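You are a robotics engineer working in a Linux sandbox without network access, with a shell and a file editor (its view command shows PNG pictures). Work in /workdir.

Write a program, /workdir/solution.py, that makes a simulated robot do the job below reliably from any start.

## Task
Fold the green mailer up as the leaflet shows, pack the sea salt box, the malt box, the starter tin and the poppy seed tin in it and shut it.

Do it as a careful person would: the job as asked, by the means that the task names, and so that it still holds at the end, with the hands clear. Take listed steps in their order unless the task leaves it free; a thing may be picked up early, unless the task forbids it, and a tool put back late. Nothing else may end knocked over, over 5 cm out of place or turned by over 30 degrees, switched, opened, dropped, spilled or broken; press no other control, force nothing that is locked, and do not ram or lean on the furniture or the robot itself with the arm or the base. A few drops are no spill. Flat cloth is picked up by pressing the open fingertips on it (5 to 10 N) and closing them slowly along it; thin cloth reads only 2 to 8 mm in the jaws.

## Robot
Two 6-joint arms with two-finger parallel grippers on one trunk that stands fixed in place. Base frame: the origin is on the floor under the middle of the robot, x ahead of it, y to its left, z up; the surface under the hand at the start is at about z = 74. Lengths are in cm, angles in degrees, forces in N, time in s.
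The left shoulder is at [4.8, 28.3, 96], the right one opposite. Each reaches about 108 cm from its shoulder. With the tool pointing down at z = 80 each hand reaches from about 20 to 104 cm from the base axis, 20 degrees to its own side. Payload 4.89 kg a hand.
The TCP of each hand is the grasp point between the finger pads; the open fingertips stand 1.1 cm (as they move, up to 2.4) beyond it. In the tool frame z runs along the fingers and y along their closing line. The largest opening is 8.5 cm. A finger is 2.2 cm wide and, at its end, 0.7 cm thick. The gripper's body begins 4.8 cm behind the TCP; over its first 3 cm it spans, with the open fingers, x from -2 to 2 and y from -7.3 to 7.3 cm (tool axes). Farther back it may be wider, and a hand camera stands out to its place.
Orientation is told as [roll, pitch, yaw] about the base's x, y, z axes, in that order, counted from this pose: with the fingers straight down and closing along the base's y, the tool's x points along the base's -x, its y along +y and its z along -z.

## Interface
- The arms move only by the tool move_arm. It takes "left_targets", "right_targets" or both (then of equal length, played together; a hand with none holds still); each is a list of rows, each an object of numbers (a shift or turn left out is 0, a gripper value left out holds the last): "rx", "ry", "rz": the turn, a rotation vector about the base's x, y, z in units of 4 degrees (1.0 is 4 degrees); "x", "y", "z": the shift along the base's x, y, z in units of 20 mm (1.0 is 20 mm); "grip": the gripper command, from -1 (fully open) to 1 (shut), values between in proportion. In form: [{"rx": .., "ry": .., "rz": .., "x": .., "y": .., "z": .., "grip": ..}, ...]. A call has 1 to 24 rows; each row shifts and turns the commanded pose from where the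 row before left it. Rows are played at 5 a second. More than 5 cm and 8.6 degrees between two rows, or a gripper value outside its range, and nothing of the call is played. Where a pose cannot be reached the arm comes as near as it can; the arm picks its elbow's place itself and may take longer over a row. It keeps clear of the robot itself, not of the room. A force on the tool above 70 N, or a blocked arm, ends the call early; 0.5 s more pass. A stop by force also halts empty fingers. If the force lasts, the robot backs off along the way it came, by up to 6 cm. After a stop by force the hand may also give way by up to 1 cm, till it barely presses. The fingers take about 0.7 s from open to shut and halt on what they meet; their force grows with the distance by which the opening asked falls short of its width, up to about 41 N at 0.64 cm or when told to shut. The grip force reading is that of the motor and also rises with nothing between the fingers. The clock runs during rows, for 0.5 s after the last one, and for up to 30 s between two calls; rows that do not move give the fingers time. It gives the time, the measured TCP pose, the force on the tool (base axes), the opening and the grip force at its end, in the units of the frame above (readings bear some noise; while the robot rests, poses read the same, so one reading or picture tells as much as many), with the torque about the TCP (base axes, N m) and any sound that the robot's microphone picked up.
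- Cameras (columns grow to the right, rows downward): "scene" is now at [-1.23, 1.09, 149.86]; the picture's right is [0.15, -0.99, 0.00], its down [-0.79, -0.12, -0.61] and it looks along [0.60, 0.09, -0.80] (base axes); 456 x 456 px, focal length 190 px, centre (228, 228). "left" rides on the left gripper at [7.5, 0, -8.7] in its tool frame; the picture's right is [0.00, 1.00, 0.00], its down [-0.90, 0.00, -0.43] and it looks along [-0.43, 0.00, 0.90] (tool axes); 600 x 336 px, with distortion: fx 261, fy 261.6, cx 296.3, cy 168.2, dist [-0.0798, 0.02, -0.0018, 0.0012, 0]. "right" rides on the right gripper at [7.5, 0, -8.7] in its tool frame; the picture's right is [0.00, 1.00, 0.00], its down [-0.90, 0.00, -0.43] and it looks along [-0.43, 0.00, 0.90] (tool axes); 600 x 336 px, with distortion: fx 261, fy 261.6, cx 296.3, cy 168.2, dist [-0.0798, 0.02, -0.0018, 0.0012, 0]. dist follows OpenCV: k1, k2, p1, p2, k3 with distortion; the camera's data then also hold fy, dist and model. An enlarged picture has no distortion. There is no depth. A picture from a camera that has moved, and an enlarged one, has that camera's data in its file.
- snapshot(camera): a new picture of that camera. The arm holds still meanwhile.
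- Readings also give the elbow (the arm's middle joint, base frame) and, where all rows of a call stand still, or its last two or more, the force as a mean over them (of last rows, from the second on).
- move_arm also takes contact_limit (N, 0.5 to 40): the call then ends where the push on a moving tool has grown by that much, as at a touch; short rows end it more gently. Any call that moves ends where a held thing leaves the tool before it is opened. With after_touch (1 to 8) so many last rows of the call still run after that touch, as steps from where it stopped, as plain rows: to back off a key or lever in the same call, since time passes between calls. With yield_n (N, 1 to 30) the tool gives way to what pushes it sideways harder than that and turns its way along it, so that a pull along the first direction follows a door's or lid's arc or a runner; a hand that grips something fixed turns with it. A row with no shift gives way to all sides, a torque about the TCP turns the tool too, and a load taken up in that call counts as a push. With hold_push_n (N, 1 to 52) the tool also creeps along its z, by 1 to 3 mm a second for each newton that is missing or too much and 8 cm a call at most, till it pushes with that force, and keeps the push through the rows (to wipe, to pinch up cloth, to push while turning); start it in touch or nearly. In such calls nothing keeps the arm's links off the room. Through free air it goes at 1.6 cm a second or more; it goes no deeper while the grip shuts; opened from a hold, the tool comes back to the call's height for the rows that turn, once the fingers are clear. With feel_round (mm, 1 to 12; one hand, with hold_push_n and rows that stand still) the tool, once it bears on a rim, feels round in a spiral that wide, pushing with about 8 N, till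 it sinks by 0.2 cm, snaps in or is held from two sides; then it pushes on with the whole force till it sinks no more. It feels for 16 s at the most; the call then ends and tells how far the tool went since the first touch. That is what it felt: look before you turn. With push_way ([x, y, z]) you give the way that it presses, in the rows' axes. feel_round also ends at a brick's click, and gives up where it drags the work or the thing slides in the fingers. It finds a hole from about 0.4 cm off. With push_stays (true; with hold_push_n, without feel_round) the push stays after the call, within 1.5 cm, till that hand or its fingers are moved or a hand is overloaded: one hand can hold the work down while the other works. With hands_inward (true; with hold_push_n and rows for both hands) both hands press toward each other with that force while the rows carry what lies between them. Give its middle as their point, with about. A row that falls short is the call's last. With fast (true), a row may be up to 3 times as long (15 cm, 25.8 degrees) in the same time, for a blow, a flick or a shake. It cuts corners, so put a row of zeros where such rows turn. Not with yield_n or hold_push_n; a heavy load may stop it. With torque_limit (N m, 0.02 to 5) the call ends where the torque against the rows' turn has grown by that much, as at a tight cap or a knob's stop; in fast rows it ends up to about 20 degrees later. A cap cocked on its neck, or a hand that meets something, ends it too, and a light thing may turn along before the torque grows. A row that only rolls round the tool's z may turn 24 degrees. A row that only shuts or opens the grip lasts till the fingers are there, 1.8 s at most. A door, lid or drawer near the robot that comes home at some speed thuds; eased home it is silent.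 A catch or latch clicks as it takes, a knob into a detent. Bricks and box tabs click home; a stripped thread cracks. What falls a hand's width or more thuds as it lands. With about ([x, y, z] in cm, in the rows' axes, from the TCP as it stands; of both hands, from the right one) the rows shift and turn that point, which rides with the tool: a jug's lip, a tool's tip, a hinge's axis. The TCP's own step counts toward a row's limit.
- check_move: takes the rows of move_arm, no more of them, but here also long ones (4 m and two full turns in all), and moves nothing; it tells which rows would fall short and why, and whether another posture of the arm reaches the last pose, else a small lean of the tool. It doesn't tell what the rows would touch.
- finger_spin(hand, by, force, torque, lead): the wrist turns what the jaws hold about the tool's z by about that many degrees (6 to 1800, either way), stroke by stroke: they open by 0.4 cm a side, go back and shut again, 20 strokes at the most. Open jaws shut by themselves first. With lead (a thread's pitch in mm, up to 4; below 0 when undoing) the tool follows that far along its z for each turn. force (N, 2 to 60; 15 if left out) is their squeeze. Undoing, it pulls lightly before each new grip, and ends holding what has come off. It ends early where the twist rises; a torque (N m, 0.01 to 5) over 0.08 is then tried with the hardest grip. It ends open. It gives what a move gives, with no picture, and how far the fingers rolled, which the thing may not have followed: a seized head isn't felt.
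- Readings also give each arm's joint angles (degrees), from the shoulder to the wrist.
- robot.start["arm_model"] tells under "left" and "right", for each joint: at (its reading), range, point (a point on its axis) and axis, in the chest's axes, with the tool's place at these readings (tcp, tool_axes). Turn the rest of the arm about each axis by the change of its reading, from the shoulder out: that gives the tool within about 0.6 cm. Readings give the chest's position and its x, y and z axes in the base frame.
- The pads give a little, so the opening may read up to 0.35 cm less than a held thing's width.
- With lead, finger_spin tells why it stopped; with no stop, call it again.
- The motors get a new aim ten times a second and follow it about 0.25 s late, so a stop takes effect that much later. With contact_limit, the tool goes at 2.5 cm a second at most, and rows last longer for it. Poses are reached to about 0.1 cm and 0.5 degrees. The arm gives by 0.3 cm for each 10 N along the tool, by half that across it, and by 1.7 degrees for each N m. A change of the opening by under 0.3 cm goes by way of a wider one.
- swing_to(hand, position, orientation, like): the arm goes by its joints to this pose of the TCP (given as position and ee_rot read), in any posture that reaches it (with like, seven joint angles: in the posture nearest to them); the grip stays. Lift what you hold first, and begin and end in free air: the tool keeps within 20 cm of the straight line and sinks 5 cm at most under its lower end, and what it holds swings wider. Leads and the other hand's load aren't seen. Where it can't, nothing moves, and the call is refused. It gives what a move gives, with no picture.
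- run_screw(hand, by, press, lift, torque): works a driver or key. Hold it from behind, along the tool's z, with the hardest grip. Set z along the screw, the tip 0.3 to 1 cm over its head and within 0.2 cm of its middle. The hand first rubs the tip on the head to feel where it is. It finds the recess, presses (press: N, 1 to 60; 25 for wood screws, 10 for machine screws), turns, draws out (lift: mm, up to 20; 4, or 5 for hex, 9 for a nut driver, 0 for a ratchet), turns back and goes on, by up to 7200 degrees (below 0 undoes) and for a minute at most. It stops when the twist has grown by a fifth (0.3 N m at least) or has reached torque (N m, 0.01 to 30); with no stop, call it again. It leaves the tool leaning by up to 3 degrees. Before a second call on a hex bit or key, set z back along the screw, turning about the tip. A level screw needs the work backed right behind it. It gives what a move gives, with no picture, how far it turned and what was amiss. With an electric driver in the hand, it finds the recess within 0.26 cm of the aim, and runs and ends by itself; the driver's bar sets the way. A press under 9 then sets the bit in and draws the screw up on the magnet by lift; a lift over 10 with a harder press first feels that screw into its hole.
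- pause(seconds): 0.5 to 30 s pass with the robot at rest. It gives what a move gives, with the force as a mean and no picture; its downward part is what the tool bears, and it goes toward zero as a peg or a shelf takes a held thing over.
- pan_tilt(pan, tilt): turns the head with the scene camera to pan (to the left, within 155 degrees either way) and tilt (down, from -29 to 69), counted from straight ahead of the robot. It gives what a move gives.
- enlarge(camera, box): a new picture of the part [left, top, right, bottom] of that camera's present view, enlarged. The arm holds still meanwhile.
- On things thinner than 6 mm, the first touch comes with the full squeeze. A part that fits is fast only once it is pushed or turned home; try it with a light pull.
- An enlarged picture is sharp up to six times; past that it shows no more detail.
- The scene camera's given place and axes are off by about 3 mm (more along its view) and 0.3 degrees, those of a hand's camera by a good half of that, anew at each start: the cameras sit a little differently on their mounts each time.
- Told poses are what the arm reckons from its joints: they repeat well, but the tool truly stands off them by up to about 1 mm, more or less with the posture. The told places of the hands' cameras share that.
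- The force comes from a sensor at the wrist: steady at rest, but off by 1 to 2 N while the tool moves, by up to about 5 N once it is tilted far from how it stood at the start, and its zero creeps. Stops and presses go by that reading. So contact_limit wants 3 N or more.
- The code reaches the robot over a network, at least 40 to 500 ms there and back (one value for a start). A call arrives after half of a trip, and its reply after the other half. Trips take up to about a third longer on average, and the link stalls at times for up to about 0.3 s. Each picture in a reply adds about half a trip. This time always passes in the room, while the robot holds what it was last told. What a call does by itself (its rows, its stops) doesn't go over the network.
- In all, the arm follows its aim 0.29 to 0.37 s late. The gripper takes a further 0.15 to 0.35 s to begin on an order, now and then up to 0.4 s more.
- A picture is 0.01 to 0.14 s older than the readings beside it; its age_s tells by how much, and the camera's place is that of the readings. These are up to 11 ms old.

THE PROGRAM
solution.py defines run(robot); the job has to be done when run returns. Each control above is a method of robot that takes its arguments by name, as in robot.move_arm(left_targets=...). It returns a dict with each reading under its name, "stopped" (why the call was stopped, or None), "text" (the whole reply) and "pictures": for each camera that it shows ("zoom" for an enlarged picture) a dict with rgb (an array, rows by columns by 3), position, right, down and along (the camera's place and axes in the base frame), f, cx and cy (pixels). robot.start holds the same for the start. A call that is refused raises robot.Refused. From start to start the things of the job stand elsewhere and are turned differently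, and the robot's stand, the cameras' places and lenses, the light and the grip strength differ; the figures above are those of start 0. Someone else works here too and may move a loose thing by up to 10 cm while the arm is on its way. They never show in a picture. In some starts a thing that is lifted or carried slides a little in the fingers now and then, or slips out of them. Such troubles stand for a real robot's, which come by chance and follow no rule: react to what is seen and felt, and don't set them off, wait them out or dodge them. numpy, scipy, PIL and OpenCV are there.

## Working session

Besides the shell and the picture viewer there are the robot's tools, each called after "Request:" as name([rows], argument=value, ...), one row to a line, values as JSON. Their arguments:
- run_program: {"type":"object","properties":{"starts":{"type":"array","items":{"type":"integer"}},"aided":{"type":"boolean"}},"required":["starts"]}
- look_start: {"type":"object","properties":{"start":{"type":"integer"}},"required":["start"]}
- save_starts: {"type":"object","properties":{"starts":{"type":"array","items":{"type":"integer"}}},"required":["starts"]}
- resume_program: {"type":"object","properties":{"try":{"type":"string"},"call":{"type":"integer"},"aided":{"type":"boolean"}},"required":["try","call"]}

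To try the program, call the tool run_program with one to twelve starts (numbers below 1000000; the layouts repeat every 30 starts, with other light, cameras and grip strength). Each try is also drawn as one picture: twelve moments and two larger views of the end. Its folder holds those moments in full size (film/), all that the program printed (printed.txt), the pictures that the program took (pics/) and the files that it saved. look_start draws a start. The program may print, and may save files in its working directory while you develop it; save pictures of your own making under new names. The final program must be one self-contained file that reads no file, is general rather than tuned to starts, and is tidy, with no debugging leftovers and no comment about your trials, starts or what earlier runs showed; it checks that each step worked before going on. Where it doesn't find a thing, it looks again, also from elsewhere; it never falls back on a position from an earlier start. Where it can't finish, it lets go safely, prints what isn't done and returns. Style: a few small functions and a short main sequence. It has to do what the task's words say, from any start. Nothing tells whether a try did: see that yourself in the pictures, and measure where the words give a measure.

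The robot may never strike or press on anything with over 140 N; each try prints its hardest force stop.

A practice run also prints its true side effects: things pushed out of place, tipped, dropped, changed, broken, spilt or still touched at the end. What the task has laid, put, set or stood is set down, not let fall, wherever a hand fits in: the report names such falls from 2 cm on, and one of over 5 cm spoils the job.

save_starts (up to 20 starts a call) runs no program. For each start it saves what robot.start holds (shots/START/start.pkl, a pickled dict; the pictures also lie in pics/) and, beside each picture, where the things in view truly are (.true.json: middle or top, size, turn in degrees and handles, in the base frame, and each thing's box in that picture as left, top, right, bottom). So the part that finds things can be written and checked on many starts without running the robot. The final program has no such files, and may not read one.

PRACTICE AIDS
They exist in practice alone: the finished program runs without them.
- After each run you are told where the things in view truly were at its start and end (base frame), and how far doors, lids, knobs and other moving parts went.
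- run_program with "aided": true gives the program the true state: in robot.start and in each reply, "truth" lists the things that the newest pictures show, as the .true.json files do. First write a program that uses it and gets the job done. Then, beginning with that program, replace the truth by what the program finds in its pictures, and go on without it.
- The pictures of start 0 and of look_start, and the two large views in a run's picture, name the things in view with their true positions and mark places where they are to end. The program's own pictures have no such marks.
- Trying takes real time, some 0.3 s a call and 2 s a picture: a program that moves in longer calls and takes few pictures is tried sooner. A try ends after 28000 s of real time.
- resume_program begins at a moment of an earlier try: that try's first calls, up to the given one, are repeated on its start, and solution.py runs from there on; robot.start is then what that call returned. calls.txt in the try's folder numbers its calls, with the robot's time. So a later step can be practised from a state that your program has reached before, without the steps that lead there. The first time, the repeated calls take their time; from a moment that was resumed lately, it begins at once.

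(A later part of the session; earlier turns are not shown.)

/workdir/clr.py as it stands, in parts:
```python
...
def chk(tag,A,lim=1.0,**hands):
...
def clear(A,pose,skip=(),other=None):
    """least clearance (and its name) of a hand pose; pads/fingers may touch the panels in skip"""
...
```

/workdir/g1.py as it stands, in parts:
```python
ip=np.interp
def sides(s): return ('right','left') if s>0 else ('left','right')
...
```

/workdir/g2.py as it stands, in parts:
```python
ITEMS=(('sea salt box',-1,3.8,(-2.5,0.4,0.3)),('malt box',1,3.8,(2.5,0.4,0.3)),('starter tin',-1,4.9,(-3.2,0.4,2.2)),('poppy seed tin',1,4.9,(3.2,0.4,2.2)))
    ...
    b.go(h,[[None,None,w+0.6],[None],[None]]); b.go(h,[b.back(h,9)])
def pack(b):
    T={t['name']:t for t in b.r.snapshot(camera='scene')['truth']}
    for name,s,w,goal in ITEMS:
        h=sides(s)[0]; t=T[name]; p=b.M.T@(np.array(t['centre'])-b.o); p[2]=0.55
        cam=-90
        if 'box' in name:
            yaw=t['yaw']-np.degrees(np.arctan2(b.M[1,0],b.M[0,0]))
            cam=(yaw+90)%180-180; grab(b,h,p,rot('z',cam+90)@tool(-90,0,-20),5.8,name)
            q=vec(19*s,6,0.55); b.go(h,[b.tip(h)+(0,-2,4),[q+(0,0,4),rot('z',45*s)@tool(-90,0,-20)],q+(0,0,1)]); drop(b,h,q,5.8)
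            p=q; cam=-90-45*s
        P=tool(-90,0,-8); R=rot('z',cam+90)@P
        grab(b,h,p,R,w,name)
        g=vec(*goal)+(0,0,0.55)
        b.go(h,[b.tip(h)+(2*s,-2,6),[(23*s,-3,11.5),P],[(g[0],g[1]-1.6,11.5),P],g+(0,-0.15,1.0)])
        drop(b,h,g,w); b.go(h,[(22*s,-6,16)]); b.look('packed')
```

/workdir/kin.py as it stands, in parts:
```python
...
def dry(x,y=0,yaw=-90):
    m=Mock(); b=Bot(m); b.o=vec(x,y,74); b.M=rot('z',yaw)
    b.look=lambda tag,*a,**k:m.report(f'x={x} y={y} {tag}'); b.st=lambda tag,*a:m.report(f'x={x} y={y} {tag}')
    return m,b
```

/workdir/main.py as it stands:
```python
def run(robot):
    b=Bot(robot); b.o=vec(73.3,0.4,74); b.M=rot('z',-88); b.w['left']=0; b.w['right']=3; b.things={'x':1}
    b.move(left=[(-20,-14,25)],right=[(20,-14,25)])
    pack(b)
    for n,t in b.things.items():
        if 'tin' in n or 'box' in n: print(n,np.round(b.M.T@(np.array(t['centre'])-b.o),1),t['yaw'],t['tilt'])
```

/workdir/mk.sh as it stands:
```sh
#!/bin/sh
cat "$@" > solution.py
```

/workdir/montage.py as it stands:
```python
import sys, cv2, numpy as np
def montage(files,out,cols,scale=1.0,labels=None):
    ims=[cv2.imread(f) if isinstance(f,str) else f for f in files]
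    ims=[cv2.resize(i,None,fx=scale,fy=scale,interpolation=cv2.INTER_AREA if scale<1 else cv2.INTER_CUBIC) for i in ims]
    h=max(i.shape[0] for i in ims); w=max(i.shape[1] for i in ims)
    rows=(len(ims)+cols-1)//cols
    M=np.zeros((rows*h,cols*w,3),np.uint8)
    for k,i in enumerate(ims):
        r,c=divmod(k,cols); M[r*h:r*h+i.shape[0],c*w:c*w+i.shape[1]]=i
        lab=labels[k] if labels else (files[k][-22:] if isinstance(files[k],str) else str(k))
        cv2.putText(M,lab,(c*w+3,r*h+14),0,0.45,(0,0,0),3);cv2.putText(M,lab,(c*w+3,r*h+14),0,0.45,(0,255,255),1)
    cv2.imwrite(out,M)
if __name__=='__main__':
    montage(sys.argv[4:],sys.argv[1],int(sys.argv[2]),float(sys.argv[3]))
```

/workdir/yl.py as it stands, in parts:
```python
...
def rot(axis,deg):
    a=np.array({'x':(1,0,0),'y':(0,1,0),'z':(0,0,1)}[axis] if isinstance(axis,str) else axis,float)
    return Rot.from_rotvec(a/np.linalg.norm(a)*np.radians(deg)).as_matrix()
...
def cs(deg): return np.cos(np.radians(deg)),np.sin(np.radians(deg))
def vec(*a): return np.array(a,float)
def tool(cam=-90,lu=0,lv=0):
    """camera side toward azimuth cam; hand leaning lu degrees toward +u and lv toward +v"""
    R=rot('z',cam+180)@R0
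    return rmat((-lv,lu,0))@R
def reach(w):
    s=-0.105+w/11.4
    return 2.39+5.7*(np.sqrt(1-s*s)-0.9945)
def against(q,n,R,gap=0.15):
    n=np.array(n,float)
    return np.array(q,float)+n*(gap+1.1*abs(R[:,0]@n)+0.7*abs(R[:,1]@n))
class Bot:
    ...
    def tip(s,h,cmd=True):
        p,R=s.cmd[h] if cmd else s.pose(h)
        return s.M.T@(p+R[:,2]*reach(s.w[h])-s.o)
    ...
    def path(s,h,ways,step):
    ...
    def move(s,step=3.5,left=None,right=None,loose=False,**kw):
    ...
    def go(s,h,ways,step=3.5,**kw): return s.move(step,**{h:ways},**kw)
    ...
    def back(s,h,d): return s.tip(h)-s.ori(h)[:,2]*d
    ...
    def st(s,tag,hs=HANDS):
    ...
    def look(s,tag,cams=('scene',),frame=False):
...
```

Request:
resume_program(try="runs/039_start13", call=165, aided=true)

```text
start 13: the program ran to its end; ended at 380 s after 41 calls; force stops 0; side effects: none; picture: runs/043_start13/film.png
truly, at the start (base frame, cm): green mailer middle [73.3, -0.8, 74.1], turned -92.0 degrees; sea salt box middle [98.5, 17.3, 74.9], turned -87.0 degrees; green mailer inside top [73.7, -0.8, 74.3], turned -92.0 degrees; malt box middle [95.3, -21.2, 74.9], turned -102.0 degrees; starter tin middle [73.9, 34.3, 74.9], turned 20.0 degrees; poppy seed tin middle [79.3, -27.0, 74.9], turned -51.0 degrees; green mailer right inner wall middle [72.7, -19.9, 74.1], turned to 0.0 degrees (shut 90.0, open 0.0); green mailer right wall top middle [72.8, -16.6, 74.1], turned to 0.0 degrees (shut 90.0, open 0.0); green mailer right front ear middle [64.6, -11.9, 74.1], turned to -0.0 degrees (shut 90.0, open 0.0); green mailer right outer wall middle [72.9, -13.2, 74.1], turned to -0.0 degrees (shut 90.0, open 0.0); green mailer right back ear middle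 [81.2, -12.5, 74.1], turned to 0.0 degrees (shut 90.0, open 0.0); green mailer left front ear middle [65.3, 10.8, 74.1], turned to -0.0 degrees (shut 90.0, open 0.0); green mailer front wall middle [64.8, -0.6, 74.1], turned to 0.0 degrees (shut 90.0, open 0.0); green mailer left wall top middle [73.7, 14.9, 74.1], turned to 0.0 degrees (shut 90.0, open 0.0); green mailer left inner wall middle [73.8, 18.3, 74.1], turned to 0.0 degrees (shut 90.0, open 0.0); green mailer left outer wall middle [73.6, 11.6, 74.1], turned to -0.0 degrees (shut 90.0, open 0.0)
truly, at the end (base frame, cm): green mailer middle [75.4, 0.7, 74.1], turned -85.0 degrees; sea salt box middle [74.2, 3.2, 75.2], turned -168.0 degrees; green mailer inside top [75.8, 0.8, 74.3], turned -85.0 degrees; malt box middle [73.3, -2.1, 75.2], turned 3.0 degrees; starter tin middle [73.9, 34.3, 74.9], turned 20.0 degrees; poppy seed tin middle [79.3, -27.0, 74.9], turned -51.0 degrees; green mailer left wall top middle [74.6, 9.7, 80.3], turned to 81.2 degrees (shut 90.0, open 0.0); green mailer left lid wing middle [81.0, 11.7, 85.5], turned to -1.4 degrees (shut 90.0, open 0.0); green mailer right wall top middle [76.2, -8.3, 80.3], turned to 80.8 degrees (shut 90.0, open 0.0); green mailer right front ear middle [73.0, -8.5, 77.2], turned to 89.5 degrees (shut 90.0, open 0.0); green mailer right lid wing middle [82.8, -9.1, 85.5], turned to -1.4 degrees (shut 90.0, open 0.0); green mailer left outer wall middle [74.6, 10.0, 77.2], turned to 89.6 degrees (shut 90.0, open 0.0); green mailer left inner wall middle [74.6, 9.3, 77.4], turned to 98.1 degrees (shut 90.0, open 0.0); green mailer right outer wall middle [76.2, -8.6, 77.2], turned to 89.6 degrees (shut 90.0, open 0.0); green mailer right inner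 wall middle [76.1, -7.9, 77.4], turned to 98.4 degrees (shut 90.0, open 0.0); green mailer left back ear middle [77.9, 10.0, 77.3], turned to 89.4 degrees (shut 90.0, open 0.0)
truly, parts that move: green mailer right inner wall turns from 90 (shut) to 0 (open) degrees: 0 at the start, 0 to 98.4 on the way, 98.4 at the end; green mailer right wall top turns from 90 (shut) to 0 (open) degrees: 0 at the start, 0 to 80.8 on the way, 80.8 at the end; green mailer right front ear turns from 90 (shut) to 0 (open) degrees: -0 at the start, -0 to 89.5 on the way, 89.5 at the end; green mailer right outer wall turns from 90 (shut) to 0 (open) degrees: -0 at the start, -0 to 89.6 on the way, 89.6 at the end; green mailer right back ear turns from 90 (shut) to 0 (open) degrees: 0 at the start, 0 to 89.4 on the way, 89.4 at the end; green mailer left front ear turns from 90 (shut) to 0 (open) degrees: -0 at the start, -0 to 89.5 on the way, 89.5 at the end; green mailer front wall turns from 90 (shut) to 0 (open) degrees: 0 at the start, 0 to 88.2 on the way, 87.2 at the end; green mailer left wall top turns from 90 (shut) to 0 (open) degrees: 0 at the start, 0 to 81.2 on the way, 81.2 at the end
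moved sea salt box [-7.1 -1.6  0. ]
grip t=310.5 | l: [-23.01 24.30 0.51] F[0.3 0.2 -0.4] w5.9
set t=315.5 | l: [-18.94 6.04 0.21] F[-0.1 -0.1 0.3] w5.9
grip t=328.8 | l: [-19.24 5.94 0.62] F[-0.3 -0.2 0.0] w3.8
set t=335.2 | l: [-2.63 0.32 0.77] F[-0.2 0.1 1.1] w3.8
  LOOK packed: [-0.2  0.9  0.1] yaw -96.0 tilt 0  FW=88 LBE=89 LIW=98 LOW=90 LWT=81
grip t=350.1 | r: [22.40 21.23 0.52] F[0.2 -0.2 0.2] w5.8
set t=355.6 | r: [18.99 6.00 0.18] F[0.1 -1.3 -0.4] w5.8
grip t=368.6 | r: [19.04 5.96 0.52] F[-0.3 -0.4 0.9] w3.8
set t=374.3 | r: [2.45 0.23 1.65] F[-0.0 -0.5 0.2] w3.8
  LOOK packed: [-0.2  2.1  0.1] yaw -85.0 tilt 0  LBE=89 LIW=98 LOW=90 LWT=81 RBE=89 RIW=98 ROW=90 RWT=81
```

```bash
cd /workdir; ls runs/043_start13/film runs/043_start13/pics | tr '\n' ' '; tail -42 runs/043_start13/calls.txt | head -22 | tr '\n' ';'
```

```text
runs/043_start13/film: 00_297s.png 01_299s.png 02_299s.png 03_315s.png 04_333s.png 05_333s.png 06_341s.png 07_341s.png 08_360s.png 09_380s.png 10_380s.png 11_380s.png  runs/043_start13/pics: 209_zoom.json 209_zoom.png 211_scene.json 211_scene.png 213_left.json 213_left.png 215_left.json 215_left.png 224_left.json 224_left.png 233_scene.json 233_scene.png 234_zoom.json 234_zoom.png 236_right.json 236_right.png 245_right.json 245_right.png 254_zoom.json 254_zoom.png 165 297.0 s enlarge;166 298.9 s move_arm;167 299.2 s snapshot;168 303.0 s move_arm;169 303.3 s snapshot;170 305.3 s move_arm;171 305.6 s snapshot;172 308.2 s move_arm;173 310.5 s move_arm;174 313.2 s move_arm;175 315.5 s move_arm;176 317.4 s move_arm;177 318.9 s move_arm;178 323.5 s move_arm;179 323.8 s snapshot;180 326.6 s move_arm;181 328.8 s move_arm;182 333.1 s move_arm;183 335.2 s move_arm;184 336.9 s move_arm;185 338.4 s move_arm;186 340.6 s move_arm;
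```

View /workdir/runs/043_start13/film.png

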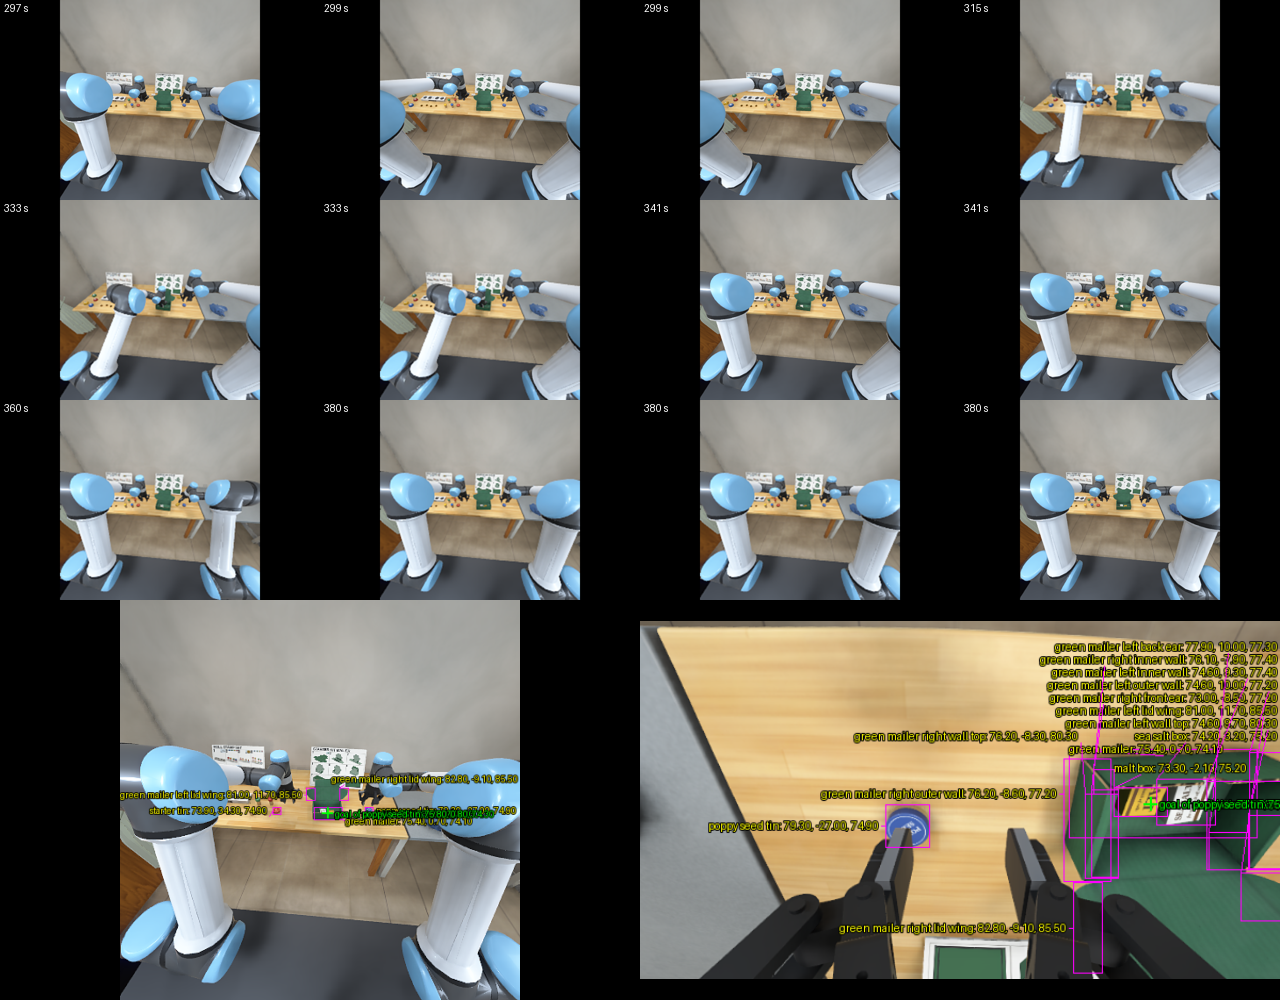

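```bash
cd /workdir; cat > v/t4.py <<'E'
import sys; sys.path.insert(0,'/workdir')
from kin import *
from clr import *
A={'BW':85,'FW':88,**{k+n:a for k in 'LR' for n,a in (('BE',90),('FE',90),('OW',90),('WT',81),('IW',99))}}
m,b=dry(73.3,0.4,-88)
def hook():
    for h in ('left',):
        p,R=m.cmd[h]; q=b.M.T@(p+R[:,2]*reach(m.w[h])-b.o); v,n=clear(A,(q,b.M.T@R,m.w[h]))
        if v<1.0 and 'table' not in n: print(h,np.round(q,1),round(v,1),n)
b.move(left=[[(-20,-14,25),tool(-90,0,-10)]]); m.hook=hook
h='left'; s=-1; p=vec(-23,24.3,0.55); R=tool(-90,0,-20)
b.go(h,[[p+(0,-2,8),R,8.3],p]); print('stage')
q=vec(19*s,6,0.55); b.go(h,[b.tip(h)+(0,-2,4),[q+(0,0,4),rot('z',45*s)@R],q+(0,0,1),q]); b.go(h,[b.back(h,9)]); print('regrasp')
P=tool(-90,0,-8); R=rot('z',45)@P; p=q
b.go(h,[[p+(0,-2,8),R,6.3],p-R[:,2]*4,p,[None,None,3.8]]); print('carry'); g=vec(-2.5,0.4,0.85)
b.go(h,[b.tip(h)+(2*s,-2,6),[(23*s,-3,11.5),P],[(g[0],g[1]-1.6,11.5),P],g+(0,-0.15,1.0),g,[None,None,4.4]]); print('exit')
b.go(h,[b.back(h,9),(22*s,-6,16)])
E
python v/t4.py
```

```text
stage
regrasp
left [-19.7   3.9   8.7] 0.7 link-~LLW
left [-19.5   4.    8.7] 0.4 link-~LLW
left [-19.4   4.    8.6] 0.1 link-~LLW
left [-19.2   4.    8.6] -0.2 link-~LLW
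left [-19.    4.    8.5] -0.4 link-~LLW
left [-18.8   4.8   6.5] -0.4 link-~LLW
left [-18.6   5.6   4.5] -0.4 link-~LLW
left [-18.8   5.8   2.5] -0.2 link-~LLW
left [-19.    6.    0.5] 0.2 link-~LLW
left [-19.    6.    0.5] 0.2 link-~LLW
carry
left [-20.    5.    3.5] -0.0 link-~LLW
left [-21.    4.    6.5] 0.7 link-~LLW
left [-2.5  0.4  0.8] 0.4 pad-~base
left [-2.5  0.4  0.8] 0.4 pad-~base
exit
```

```bash
cd /workdir; sed -i 's/q=vec(19\*s,6,0.55)/q=vec(23*s,14,0.55)/' g2.py; sh mk.sh yl.py g1.py g2.py main.py
```

```text
(no output)
```

Request:
resume_program(try="runs/039_start13", call=165, aided=true)

```text
start 13: the program ran to its end; ended at 415 s after 54 calls; force stops 0; side effects: none; picture: runs/044_start13/film.png
truly, at the start (base frame, cm): green mailer middle [73.3, -0.8, 74.1], turned -92.0 degrees; sea salt box middle [98.5, 17.3, 74.9], turned -87.0 degrees; green mailer inside top [73.7, -0.8, 74.3], turned -92.0 degrees; malt box middle [95.3, -21.2, 74.9], turned -102.0 degrees; starter tin middle [73.9, 34.3, 74.9], turned 20.0 degrees; poppy seed tin middle [79.3, -27.0, 74.9], turned -51.0 degrees; green mailer right inner wall middle [72.7, -19.9, 74.1], turned to 0.0 degrees (shut 90.0, open 0.0); green mailer right wall top middle [72.8, -16.6, 74.1], turned to 0.0 degrees (shut 90.0, open 0.0); green mailer right front ear middle [64.6, -11.9, 74.1], turned to -0.0 degrees (shut 90.0, open 0.0); green mailer right outer wall middle [72.9, -13.2, 74.1], turned to -0.0 degrees (shut 90.0, open 0.0); green mailer right back ear middle [81.2, -12.5, 74.1], turned to 0.0 degrees (shut 90.0, open 0.0); green mailer left front ear middle [65.3, 10.8, 74.1], turned to -0.0 degrees (shut 90.0, open 0.0); green mailer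 front wall middle [64.8, -0.6, 74.1], turned to 0.0 degrees (shut 90.0, open 0.0); green mailer left wall top middle [73.7, 14.9, 74.1], turned to 0.0 degrees (shut 90.0, open 0.0); green mailer left inner wall middle [73.8, 18.3, 74.1], turned to 0.0 degrees (shut 90.0, open 0.0); green mailer left outer wall middle [73.6, 11.6, 74.1], turned to -0.0 degrees (shut 90.0, open 0.0)
truly, at the end (base frame, cm): green mailer middle [73.6, -2.4, 74.1], turned -87.0 degrees; sea salt box middle [73.7, 0.7, 75.2], turned -176.0 degrees; green mailer inside top [74.0, -2.4, 74.3], turned -87.0 degrees; malt box middle [74.0, -4.8, 75.2], turned 3.0 degrees; starter tin middle [74.3, 34.9, 74.9], turned 26.0 degrees; poppy seed tin middle [79.3, -27.0, 74.9], turned -51.0 degrees; green mailer right wall top middle [74.0, -11.4, 80.3], turned to 80.8 degrees (shut 90.0, open 0.0); green mailer right lid wing middle [80.5, -12.5, 85.5], turned to 0.0 degrees (shut 90.0, open 0.0); green mailer right front ear middle [70.9, -11.5, 77.1], turned to 89.5 degrees (shut 90.0, open 0.0); green mailer right outer wall middle [74.0, -11.7, 77.2], turned to 89.6 degrees (shut 90.0, open 0.0); green mailer right inner wall middle [74.0, -11.0, 77.4], turned to 98.4 degrees (shut 90.0, open 0.0); green mailer left lid wing middle [79.5, 8.3, 85.5], turned to 0.0 degrees (shut 90.0, open 0.0); green mailer left wall top middle [73.2, 6.6, 80.3], turned to 81.4 degrees (shut 90.0, open 0.0); green mailer left outer wall middle [73.2, 7.0, 77.2], turned to 89.6 degrees (shut 90.0, open 0.0); green mailer left inner wall middle [73.2, 6.2, 77.4], turned to 97.9 degrees (shut 90.0, open 0.0); green mailer left back ear middle [76.5, 6.8, 77.3], turned to 89.4 degrees (shut 90.0, open 0.0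)
truly, parts that move: green mailer right inner wall turns from 90 (shut) to 0 (open) degrees: 0 at the start, 0 to 98.4 on the way, 98.4 at the end; green mailer right wall top turns from 90 (shut) to 0 (open) degrees: 0 at the start, 0 to 80.8 on the way, 80.8 at the end; green mailer right front ear turns from 90 (shut) to 0 (open) degrees: -0 at the start, -0 to 89.5 on the way, 89.5 at the end; green mailer right outer wall turns from 90 (shut) to 0 (open) degrees: -0 at the start, -0 to 89.6 on the way, 89.6 at the end; green mailer right back ear turns from 90 (shut) to 0 (open) degrees: 0 at the start, 0 to 0 on the way, 0 at the end; green mailer left front ear turns from 90 (shut) to 0 (open) degrees: -0 at the start, -0 to 89.5 on the way, 89.5 at the end; green mailer front wall turns from 90 (shut) to 0 (open) degrees: 0 at the start, 0 to 88.2 on the way, 88.1 at the end; green mailer left wall top turns from 90 (shut) to 0 (open) degrees: 0 at the start, 0 to 81.4 on the way, 81.4 at the end
moved sea salt box [-7.1 -1.6  0. ]
grip t=310.5 | l: [-23.01 24.30 0.51] F[0.3 0.2 -0.4] w5.9
set t=315.5 | l: [-22.95 14.02 0.23] F[0.4 -0.0 0.6] w5.9
grip t=327.8 | l: [-23.16 13.96 0.55] F[-0.5 0.2 -0.2] w3.8
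set t=334.3 | l: [-2.51 0.40 0.77] F[0.3 0.4 1.3] w3.8
  LOOK packed: [0.  0.  0.1] yaw -88.0 tilt 0  FW=88 LBE=89 LIW=98 LOW=90 LWT=81
grip t=349.4 | r: [22.34 21.24 0.55] F[-0.2 -0.4 0.2] w5.8
set t=354.9 | r: [22.98 13.98 0.10] F[-0.2 -0.4 -0.5] w5.8
grip t=367.7 | r: [23.09 13.96 0.56] F[-0.5 -0.4 0.7] w3.8
set t=374.2 | r: [2.49 0.34 0.83] F[0.1 -0.4 0.1] w3.8
  LOOK packed: [0.  0.  0.1] yaw -88.0 tilt 0  LIW=98 LOW=90 LWT=81 RIW=98 ROW=90 RWT=81
grip t=387.9 | l: [-33.83 1.63 2.14] F[-0.5 -1.4 9.5] w0.0 ERR[0.01 -0.04 0.42]
set t=408.6 | l: [-11.28 0.92 2.31] F[-0.4 0.1 2.0] w0.0
  LOOK packed: [2.8 0.2 0.1] yaw -87.0 tilt 0  LIW=98 LOW=90 LWT=81 RIW=98 ROW=90 RWT=81
```

```bash
cd /workdir; ls runs/044_start13/pics | grep png | tr '\n' ' '; tail -15 runs/044_start13/calls.txt | tr '\n' ';'; P=runs/044_start13/pics; python montage.py v/m.png 2 1.0 $(ls $P/*left.png | tail -2) $(ls $P/*zoom.png | tail -2)
```

```text
209_zoom.png 211_scene.png 213_left.png 215_left.png 224_left.png 233_scene.png 234_zoom.png 236_right.png 245_right.png 254_zoom.png 256_left.png 268_zoom.png 205 379.8 s move_arm;206 380.0 s enlarge;207 382.6 s move_arm;208 382.9 s snapshot;209 385.4 s move_arm;210 387.9 s move_arm;211 389.2 s move_arm;212 394.9 s move_arm;213 400.6 s move_arm;214 406.3 s move_arm;215 408.6 s move_arm;216 410.9 s move_arm;217 412.4 s move_arm;218 414.1 s move_arm;219 414.3 s enlarge;
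```

View /workdir/v/m.png

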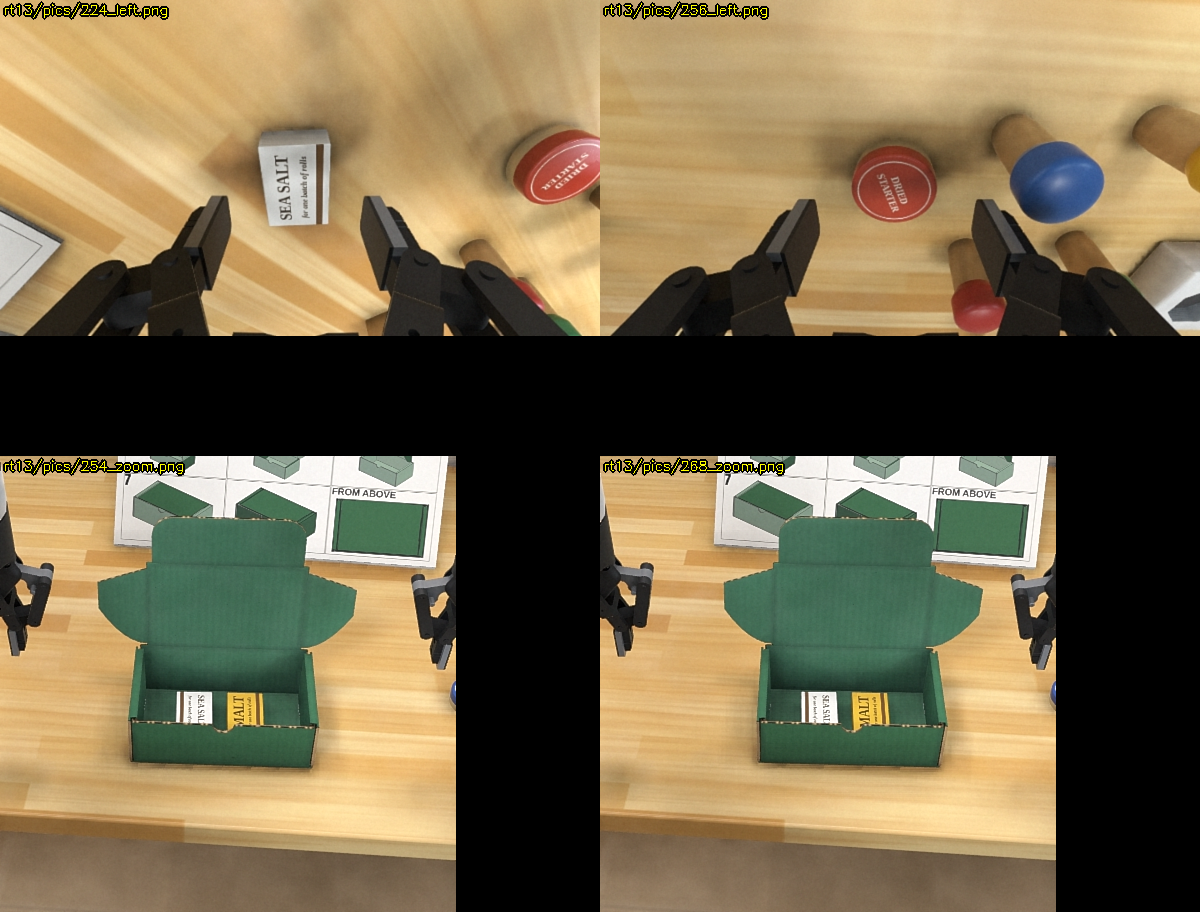

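```bash
cd /workdir; python - <<'E'
s=open('g2.py').read()
s=s.replace("def pack(b):","def pack(b,k=0):").replace("in ITEMS:","in ITEMS[k:]:").replace("        cam=-90\n","        cam=-90 if s>0 else -10\n")
open('g2.py','w').write(s)
E
cat > main.py <<'E'
def run(robot):
    b=Bot(robot); b.o=vec(73.3,0.4,74); b.M=rot('z',-88); b.w['left']=4.4; b.w['right']=4.4; b.things={'x':1}
    b.move(left=[(-20,-14,25)],right=[(20,-14,25)])
    pack(b,2)
    for n,t in b.things.items():
        if 'tin' in n or 'box' in n: print(n,np.round(b.M.T@(np.array(t['centre'])-b.o),1),t['yaw'],t['tilt'])
E
sh mk.sh yl.py g1.py g2.py main.py
```

```text
(no output)
```

Request:
resume_program(try="runs/044_start13", call=206, aided=true)

```text
start 13: the program ran to its end; ended at 425 s after 23 calls; force stops 0; side effects: none; picture: runs/045_start13/film.png
truly, at the start (base frame, cm): green mailer middle [73.3, -0.8, 74.1], turned -92.0 degrees; sea salt box middle [98.5, 17.3, 74.9], turned -87.0 degrees; green mailer inside top [73.7, -0.8, 74.3], turned -92.0 degrees; malt box middle [95.3, -21.2, 74.9], turned -102.0 degrees; starter tin middle [73.9, 34.3, 74.9], turned 20.0 degrees; poppy seed tin middle [79.3, -27.0, 74.9], turned -51.0 degrees; green mailer right inner wall middle [72.7, -19.9, 74.1], turned to 0.0 degrees (shut 90.0, open 0.0); green mailer right wall top middle [72.8, -16.6, 74.1], turned to 0.0 degrees (shut 90.0, open 0.0); green mailer right front ear middle [64.6, -11.9, 74.1], turned to -0.0 degrees (shut 90.0, open 0.0); green mailer right outer wall middle [72.9, -13.2, 74.1], turned to -0.0 degrees (shut 90.0, open 0.0); green mailer right back ear middle [81.2, -12.5, 74.1], turned to 0.0 degrees (shut 90.0, open 0.0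); green mailer left front ear middle [65.3, 10.8, 74.1], turned to -0.0 degrees (shut 90.0, open 0.0); green mailer front wall middle [64.8, -0.6, 74.1], turned to 0.0 degrees (shut 90.0, open 0.0); green mailer left wall top middle [73.7, 14.9, 74.1], turned to 0.0 degrees (shut 90.0, open 0.0); green mailer left inner wall middle [73.8, 18.3, 74.1], turned to 0.0 degrees (shut 90.0, open 0.0); green mailer left outer wall middle [73.6, 11.6, 74.1], turned to -0.0 degrees (shut 90.0, open 0.0)
truly, at the end (base frame, cm): green mailer middle [73.3, 0.4, 74.1], turned -88.0 degrees; sea salt box middle [73.4, 3.4, 75.2], turned -177.0 degrees; green mailer inside top [73.7, 0.4, 74.3], turned -88.0 degrees; malt box middle [73.7, -2.1, 75.2], turned 2.0 degrees; starter tin middle [73.4, 4.1, 77.1], turned -59.0 degrees; poppy seed tin middle [73.7, -2.8, 77.1], turned -51.0 degrees; green mailer left lid wing middle [79.4, 11.0, 85.5], turned to 0.0 degrees (shut 90.0, open 0.0); green mailer right lid wing middle [80.1, -9.8, 85.5], turned to 0.0 degrees (shut 90.0, open 0.0); green mailer left wall top middle [73.0, 9.4, 80.3], turned to 81.2 degrees (shut 90.0, open 0.0); green mailer right wall top middle [73.7, -8.6, 80.3], turned to 80.8 degrees (shut 90.0, open 0.0); green mailer right front ear middle [70.5, -8.7, 77.1], turned to 89.5 degrees (shut 90.0, open 0.0); green mailer left outer wall middle [73.0, 9.7, 77.2], turned to 89.6 degrees (shut 90.0, open 0.0); green mailer right outer wall middle [73.7, -9.0, 77.2], turned to 89.6 degrees (shut 90.0, open 0.0); green mailer left inner wall middle [73.0, 9.0, 77.4], turned to 98.1 degrees (shut 90.0, open 0.0); green mailer right inner wall middle [73.6, -8.2, 77.4], turned to 98.4 degrees (shut 90.0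, open 0.0); green mailer left back ear middle [76.3, 9.5, 77.3], turned to 89.4 degrees (shut 90.0, open 0.0)
truly, parts that move: green mailer right inner wall turns from 90 (shut) to 0 (open) degrees: 0 at the start, 0 to 98.4 on the way, 98.4 at the end; green mailer right wall top turns from 90 (shut) to 0 (open) degrees: 0 at the start, 0 to 80.8 on the way, 80.8 at the end; green mailer right front ear turns from 90 (shut) to 0 (open) degrees: -0 at the start, -0 to 89.5 on the way, 89.5 at the end; green mailer right outer wall turns from 90 (shut) to 0 (open) degrees: -0 at the start, -0 to 89.6 on the way, 89.6 at the end; green mailer right back ear turns from 90 (shut) to 0 (open) degrees: 0 at the start, 0 to 89.4 on the way, 89.4 at the end; green mailer left front ear turns from 90 (shut) to 0 (open) degrees: -0 at the start, -0 to 89.5 on the way, 89.5 at the end; green mailer front wall turns from 90 (shut) to 0 (open) degrees: 0 at the start, 0 to 88.2 on the way, 88.1 at the end; green mailer left wall top turns from 90 (shut) to 0 (open) degrees: 0 at the start, 0 to 81.2 on the way, 81.2 at the end
grip t=391.1 | l: [-33.89 1.74 0.51] F[-0.2 0.3 0.5] w4.8
set t=398.4 | l: [-3.21 0.28 2.59] F[-0.2 0.0 0.8] w4.8
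  LOOK packed: [0.  0.  0.1] yaw -88.0 tilt 0  FW=88 LBE=89 LIW=98 LOW=90 LWT=81 RWT=81
grip t=412.8 | r: [27.61 5.08 0.52] F[-0.0 -0.5 -0.2] w4.9
set t=418.6 | r: [3.16 0.36 2.64] F[-0.7 -0.2 1.3] w4.9
  LOOK packed: [0.  0.  0.1] yaw -88.0 tilt 0  LIW=98 LOW=90 LWT=81 RIW=98 ROW=90 RWT=81
malt box [2.5 0.3 1.2] 2.0 0
starter tin [-3.7  0.2  3.1] -59.0 0
poppy seed tin [3.2 0.3 3.1] -51.0 0
sea salt box [-3.   0.2  1.2] -177.0 0
```

```bash
cd /workdir; tail -1 runs/045_start13/calls.txt; cat > g3.py <<'E'
def lidf(L=-5):
    """axes (u, n toward the inside, t along the lid) and hinge point of the lid leaning L forward"""
    c,n=cs(L); return np.array([[1,0,0],[0,-c,-n],[0,-n,c]]).T,vec(0,5.95,6.22)
def lidpose(s,u,front,back,t,lean=58,L=-5):
    A,p=lidf(L); return [p+A@(s*u,(front+back)/2,t),rot('x',L)@tool(90-90*s,lean*s,0),max(0,front-back)]
def wpt(s,a,r=3.6):
    c,n=cs(a); f=r*n-0.2*c-ip(a,(80,100),(0.7,0))
    return lidpose(s,8.2+r*c+ip(a,(0,60),(0,0.75))+0.15*n,f,ip(a,(40,75,120,160),(min(f,1.5),-1,-0.8,-0.15)),ip(a,(60,150),(5.8,4.8)))
def hold_lid(b,s):
    h=sides(s)[0]
    b.go(h,[[(24*s,2,22),*lidpose(s,0,2.5,-2.5,0,45)[1:]],lidpose(s,13,2.5,-2.5,14.5,45),lidpose(s,5.2,2.5,-2.5,6.8,45)])
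    b.go(h,[[None,None,0],[None],[None]]); b.st('lid')
def wing(b,s):
    h=sides(s)[0]; q,R,_=wpt(s,-10)
    b.go(h,[[q+(7*s,0,4),R,0],q+(4*s,2,2),q+(0,1.5,0)])
    for A in ((-10,0,10,20,30,40),(50,60,70,80,90),(100,110,120,130),(140,150,160,170)):
        b.go(h,[wpt(s,a) for a in A]+[[None]]*2,1.2); b.st(A[-1]); b.look(A[-1])
    b.go(h,[[None,None,0],[None],[None]]); b.st('shut'); b.look('shut')
def leave(b,s):
    h=sides(s)[0]
    b.go(h,[wpt(s,a) for a in range(170,74,-10)],1.2); b.go(h,[b.back(h,6)]); b.look('left')
E
cat > v/t4.py <<'E'
import sys; sys.path.insert(0,'/workdir')
from kin import *
from clr import *
exec(open('g1.py').read()); exec(open('g3.py').read())
A={'BW':85,'FW':88,**{k+n:a for k in 'LR' for n,a in (('BE',90),('FE',90),('OW',90),('WT',81),('IW',99))}}
hold=lidpose(-1,5.2,0.15,-0.15,6.8,45)
print('hold',clear(A,hold,('LID','LLW')))
for a in (0,30,60,75,90,110,140,170): print(a,clear(dict(A,RLW=a),wpt(1,a),('RLW',)+(('LID',) if a>100 else ()),hold),end=' ')
for tf in (100,130,150): print(tf,clear(dict(A,RLW=175,TF=tf),wpt(1,175),('RLW','LID')))
for x,y in ((73.3,0.4),(70,0),(77,0)):
  m,b=dry(x,y,-88); b.move(left=[[(-22,-6,16),tool(-90,0,-8)]],right=[[(22,-6,16),tool(-90,0,-8)]])
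  hold_lid(b,-1); wing(b,1); leave(b,1); wing(b,-1)
E
python v/t4.py | sed 's/np.float64//g'
```

```text
229 424.4 s enlarge
hold ((-0.018871725472178164), 'link-~LID')
0 ((1.0185810102406259), 'link+~RLW') 30 ((1.5819896521759005), 'link+~RLW') 60 ((1.9470158645561728), 'pad-~LID') 75 ((1.4577972612297738), 'pad-~LID') 90 ((0.853923003475553), 'pad-~LID') 110 ((2.0605305941559005), 'link-~LID') 140 ((0.527734540794901), 'link-~RLW') 170 ((0.01887169235141542), 'link-~RLW') 100 ((0.01887170884853831), 'link-~RLW')
130 ((-0.09844486001190611), 'link+~TF')
150 ((-0.1838691560544757), 'fing+~TF')
```

```bash
cd /workdir; cat > main.py <<'E'
def run(robot):
    b=Bot(robot); b.o=vec(73.3,0.4,74); b.M=rot('z',-88); b.w['left']=5.5; b.w['right']=5.5; b.things={'x':1}
    hold_lid(b,-1); wing(b,1)
    b.go('left',[[None,None,4],[None]]); b.go('left',[b.back('left',11)]); b.look('off')
    wing(b,-1); leave(b,-1)
E
sh mk.sh yl.py g1.py g3.py main.py
```

```text
(no output)
```

Request:
resume_program(try="runs/045_start13", call=229, aided=true)

```text
start 13: the program ran to its end; ended at 475 s after 31 calls; force stops 0; side effects: kit box lid is still touched; kit box right dust is still touched; picture: runs/046_start13/film.png
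truly, at the start (base frame, cm): green mailer middle [73.3, -0.8, 74.1], turned -92.0 degrees; sea salt box middle [98.5, 17.3, 74.9], turned -87.0 degrees; green mailer inside top [73.7, -0.8, 74.3], turned -92.0 degrees; malt box middle [95.3, -21.2, 74.9], turned -102.0 degrees; starter tin middle [73.9, 34.3, 74.9], turned 20.0 degrees; poppy seed tin middle [79.3, -27.0, 74.9], turned -51.0 degrees; green mailer right inner wall middle [72.7, -19.9, 74.1], turned to 0.0 degrees (shut 90.0, open 0.0); green mailer right wall top middle [72.8, -16.6, 74.1], turned to 0.0 degrees (shut 90.0, open 0.0); green mailer right front ear middle [64.6, -11.9, 74.1], turned to -0.0 degrees (shut 90.0, open 0.0); green mailer right outer wall middle [72.9, -13.2, 74.1], turned to -0.0 degrees (shut 90.0, open 0.0); green mailer right back ear middle [81.2, -12.5, 74.1], turned to 0.0 degrees (shut 90.0, open 0.0); green mailer left front ear middle [65.3, 10.8, 74.1], turned to -0.0 degrees (shut 90.0, open 0.0); green mailer front wall middle [64.8, -0.6, 74.1], turned to 0.0 degrees (shut 90.0, open 0.0); green mailer left wall top middle [73.7, 14.9, 74.1], turned to 0.0 degrees (shut 90.0, open 0.0); green mailer left inner wall middle [73.8, 18.3, 74.1], turned to 0.0 degrees (shut 90.0, open 0.0); green mailer left outer wall middle [73.6, 11.6, 74.1], turned to -0.0 degrees (shut 90.0, open 0.0)
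truly, at the end (base frame, cm): green mailer middle [73.3, 0.5, 74.2], turned -89.0 degrees; sea salt box middle [73.4, 3.5, 75.3], turned -178.0 degrees; green mailer inside top [73.7, 0.5, 74.3], turned -89.0 degrees; malt box middle [73.6, -1.9, 75.3], turned 1.0 degrees; starter tin middle [73.3, 4.2, 77.2], turned -61.0 degrees; poppy seed tin middle [73.5, -2.6, 77.2], turned -52.0 degrees; green mailer right lid wing middle [79.5, -5.3, 85.5], turned to 172.0 degrees (shut 90.0, open 0.0); green mailer lid middle [79.7, 0.6, 85.5], turned to -0.7 degrees (shut 90.0, open 0.0); green mailer right wall top middle [73.4, -8.5, 80.3], turned to 80.8 degrees (shut 90.0, open 0.0); green mailer right back ear middle [76.7, -8.4, 77.3], turned to 89.4 degrees (shut 90.0, open 0.0); green mailer left lid wing middle [77.4, 8.5, 85.7], turned to 98.2 degrees (shut 90.0, open 0.0); green mailer tuck flap middle [80.5, 0.7, 93.3], turned to 1.0 degrees (shut 90.0, open 0.0); green mailer right inner wall middle [73.4, -8.1, 77.4], turned to 98.4 degrees (shut 90.0, open 0.0); green mailer right outer wall middle [73.4, -8.8, 77.2], turned to 89.6 degrees (shut 90.0, open 0.0); green mailer back wall middle [78.9, 0.6, 77.2], turned to 84.8 degrees (shut 90.0, open 0.0); green mailer left wall top middle [73.1, 9.6, 80.3], turned to 81.2 degrees (shut 90.0, open 0.0)
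truly, parts that move: green mailer right inner wall turns from 90 (shut) to 0 (open) degrees: 0 at the start, 0 to 98.4 on the way, 98.4 at the end; green mailer right wall top turns from 90 (shut) to 0 (open) degrees: 0 at the start, 0 to 80.8 on the way, 80.8 at the end; green mailer right front ear turns from 90 (shut) to 0 (open) degrees: -0 at the start, -0 to 89.5 on the way, 89.5 at the end; green mailer right outer wall turns from 90 (shut) to 0 (open) degrees: -0 at the start, -0 to 89.6 on the way, 89.6 at the end; green mailer right back ear turns from 90 (shut) to 0 (open) degrees: 0 at the start, 0 to 89.4 on the way, 89.4 at the end; green mailer left front ear turns from 90 (shut) to 0 (open) degrees: -0 at the start, -0 to 89.5 on the way, 89.5 at the end; green mailer front wall turns from 90 (shut) to 0 (open) degrees: 0 at the start, 0 to 88.1 on the way, 88.1 at the end; green mailer left wall top turns from 90 (shut) to 0 (open) degrees: 0 at the start, 0 to 81.2 on the way, 81.2 at the end
 w0.3 | r: [22.04 -6.03 15.99] F[-0.3 -0.8 0.2] w5.6
40 t=439.0 | l: [-5.21 6.45 12.99] F[-0.6 -2.8 0.2] w0.3 | r: [11.65 5.06 12.12] F[2.0 1.0 -4.8] w0.0
  LOOK 40: [-0.1 -0.2  0.1] yaw -89.0 tilt 0  LBE=89 LWT=81 RBE=89 RIW=98 RLW=33 ROW=90 RWT=81
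90 t=442.1 | l: [-5.27 6.49 12.99] F[-3.2 -1.8 -0.5] w0.3 | r: [9.18 5.28 11.77] F[3.4 -1.5 -5.0] w4.2
  LOOK 90: [-0.1 -0.1  0.2] yaw -88.0 tilt 0  LBE=89 LWT=81 RBE=89 RIW=98 RLW=85 ROW=90 RWT=81
130 t=445.0 | l: [-5.26 6.56 13.00] F[-2.3 0.1 -0.4] w0.3 | r: [6.82 5.23 11.28] F[3.0 -2.0 -5.8] w3.5
  LOOK 130: [0.  0.  0.2] yaw -88.0 tilt 0  LBE=89 LWT=81 RBE=89 RIW=98 RLW=124 ROW=90 RWT=81
170 t=447.8 | l: [-5.25 6.55 12.99] F[-1.6 0.2 -0.3] w0.3 | r: [5.44 6.02 11.04] F[2.0 -1.8 -5.7] w1.2 | STOP stopped in row 6 (right hand): the held thing left the tool; the commanded pose is now the measured one
  LOOK 170: [0.  0.  0.1] yaw -88.0 tilt 0  BW=85 LWT=81 RBE=89 RIW=98 RLW=161 ROW=90 RWT=81
shut t=449.5 | l: [-5.26 6.48 13.00] F[-1.6 -0.7 -0.3] w0.3 | r: [5.52 6.07 11.05] F[2.2 -1.2 -5.9] w0.7 | STOP stopped in row 3 (right hand): the held thing left the tool; the commanded pose is now the measured one
  LOOK shut: [-0.  -0.1  0.2] yaw -88.0 tilt 0  BW=85 LWT=81 RBE=89 RIW=98 RLW=172 ROW=90 RWT=81
  LOOK off: [-0.1 -0.1  0.2] yaw -89.0 tilt 0  BW=85 RBE=89 RFE=90 RIW=98 RLW=172 ROW=90 RWT=81
40 t=459.3 | l: [-11.56 5.03 12.14] F[-1.0 2.4 -1.0] w0.0 | r: [5.53 6.00 11.04] F[1.6 -3.9 -5.4] w0.7
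  LOOK 40: [-0.  -0.2  0.2] yaw -88.0 tilt 0  LBE=89 LLW=33 LWT=81 RBE=89 RIW=98 RLW=172 ROW=90 RWT=81
90 t=462.0 | l: [-9.16 5.33 11.77] F[-2.6 0.3 0.3] w4.2 | r: [5.60 6.05 11.02] F[3.8 -3.0 -5.7] w0.7
  LOOK 90: [ 0.1 -0.2  0.2] yaw -88.0 tilt 0  LBE=89 LLW=83 LWT=81 RBE=89 RIW=98 RLW=172 ROW=90 RWT=81
130 t=464.5 | l: [-6.82 5.28 11.32] F[-2.6 -1.1 -0.5] w3.5 | r: [5.61 6.11 11.03] F[3.6 -1.6 -5.3] w0.7
  LOOK 130: [0.  0.  0.2] yaw -89.0 tilt 0  LBE=89 LIW=98 LLW=123 LOW=90 LWT=81 RBE=89 RLW=172 RWT=81
170 t=467.0 | l: [-5.46 6.03 11.04] F[-3.6 -0.4 -1.0] w0.9 | r: [5.62 6.08 11.03] F[4.5 -1.8 -5.6] w0.7
  LOOK 170: [-0.  -0.1  0.2] yaw -89.0 tilt 0  LBE=89 LIW=98 LLW=168 LWT=81 RBE=89 RIW=98 RLW=172 RWT=81
shut t=469.4 | l: [-5.51 6.04 11.04] F[-3.7 -0.2 1.4] w0.7 | r: [5.58 6.07 11.01] F[3.7 -2.0 -5.7] w0.7
  LOOK shut: [-0.  -0.2  0.1] yaw -88.0 tilt 0  LBE=89 LIW=98 LLW=172 LWT=81 RBE=89 RIW=98 RLW=172 RWT=81
  LOOK left: [-0.1  0.   0.2] yaw -89.0 tilt 0  BW=85 LLW=98 RBE=89 RFE=90 RIW=98 RLW=172 ROW=90 RWT=81
```

```bash
cd /workdir; tail -1 runs/046_start13/calls.txt; cat >> g3.py <<'E'
def fpt(L,phi,r):
    A,p=lidf(L); c,n=cs(L+phi); R=tool(-90,-25,ip(L+phi,(50,160),(-5,-35)))
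    return [against(p+A@(-1,0,10.45)+r*vec(0,-n,c),(0,c,n),R),R,0]
def tpt(L,t=8.5):
    A,p=lidf(L); R=tool(-90,-25,-5)
    return [against(p+A@(-1,0,t),-A[:,1],R),R,0]
def shut(b):
    hold=lambda L:lidpose(1,5.55,0.55,-0.15,4.8,58,L)[:2]
    b.go('right',[hold(L) for L in range(0,51,10)],1); b.st('tilt'); b.look('tilt')
    q,R,_=fpt(50,-10,3.8)
    b.go('left',[[(-20,-2,22),R,0],q+(0,1,3),q])
    b.go('left',[fpt(50,a,ip(a,(60,104),(3.8,3.0))) for a in (*range(0,101,10),104)],1); b.st('flap'); b.look('flap')
    b.move(1,left=[fpt(L,104,3) for L in (53,56,59,62,65)],right=[hold(L) for L in (53,56,59,62,65)]); b.st('in'); b.look('in')
    b.go('left',[b.tip('left')+(0,-2.5,1),b.tip('left')+(0,-2,5.5),tpt(52),tpt(64)],1.5); b.look('top')
    b.go('right',[[None,None,1.6],[None],[None]]); b.go('right',[b.back('right',9)],1.5); b.look('out')
    b.go('left',[tpt(L) for L in range(66,91,3)],1); b.st('90'); b.look('90')
    b.go('left',[b.tip('left')-(0,0,1.5)],0.2,contact_limit=6); b.st('press'); b.look('press')
    b.go('left',[b.tip('left')+(0,0,5)],0.5); b.go('left',[(-20,-2,16)]); b.st('end'); b.look('end')
E
cat > v/t4.py <<'E'
import sys; sys.path.insert(0,'/workdir')
from kin import *
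from clr import *
exec(open('g1.py').read()); exec(open('g3.py').read())
A={'BW':85,'FW':88,'RLW':172,'LLW':98,**{k+n:a for k in 'LR' for n,a in (('BE',90),('FE',90),('OW',90),('WT',81),('IW',99))}}
for L,phi,r in ((50,0,3.8),(50,60,3.8),(50,104,3),(59,104,3),(62,104,3),(65,104,3)):
    B=dict(A,LID=L+5,TF=phi); chk(f'{L} {phi}',B,0.7,r=lidpose(1,5.55,0.55,-0.15,4.8,58,L),l=fpt(L,phi,r))
for x,y in ((73.3,0.4),):
  m,b=dry(x,y,-88); b.move(left=[[(-22,-6,16),tool(-90,0,-8)]],right=[[(22,-6,16),tool(-90,0,-8)]])
  hold_lid(b,-1); wing(b,1); wing(b,-1); leave(b,-1)
  def hook(): global Z; Z=min(Z,m.arm['right'].P[3:,2].min())
  Z=999; m.hook=hook; shut(b); print(Z-74, np.round(m.arm['right'].q))
E
python v/t4.py | sed 's/np.float64//g'
```

```text
260 474.4 s enlarge
50 0 | r.fing-~LID 0.0, r.link-~LID 0.0, r.pad+~RLW -0.1, r.link-~RLW 0.0, l.pad+~TF 0.1
50 60 | r.fing-~LID 0.0, r.link-~LID 0.0, r.pad+~RLW -0.1, r.link-~RLW 0.0, l.pad+~TF 0.0
50 104 | r.fing-~LID 0.0, r.link-~LID 0.0, r.pad+~RLW -0.1, r.link-~RLW 0.0, l.pad+~TF 0.0
59 104 | r.fing-~LID 0.0, r.link-~LID 0.0, r.pad+~RLW -0.1, r.link-~RLW 0.0, r.link+~ROW 0.1, r.link+~RWT 0.1, r.link+~RIW 0.5, l.pad+~TF -0.0
62 104 | r.fing-~LID 0.0, r.link-~LID 0.0, r.link+~RFE 0.5, r.pad+~RLW -0.1, r.link-~RLW 0.0, r.link+~ROW -0.1, r.fing+~RWT 0.7, r.link+~RWT -0.1, r.fing+~RIW 0.7, r.link+~RIW 0.2, l.pad+~TF -0.0
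65 104 | r.fing-~LID 0.0, r.link-~LID 0.0, r.link+~RFE 0.1, r.pad+~RLW -0.1, r.link-~RLW 0.0, r.fing+~ROW 0.7, r.link+~ROW -0.3, r.fing+~RWT 0.4, r.link+~RWT -0.3, r.fing+~RIW 0.4, r.link+~RIW -0.1, l.pad+~FW 0.7, l.pad+~TF 0.0
x=73.3 y=0.4 out ['right: j5 23..31']
5.033626275077282 [  -8.   56.  108.  220.   23. -101.]
```

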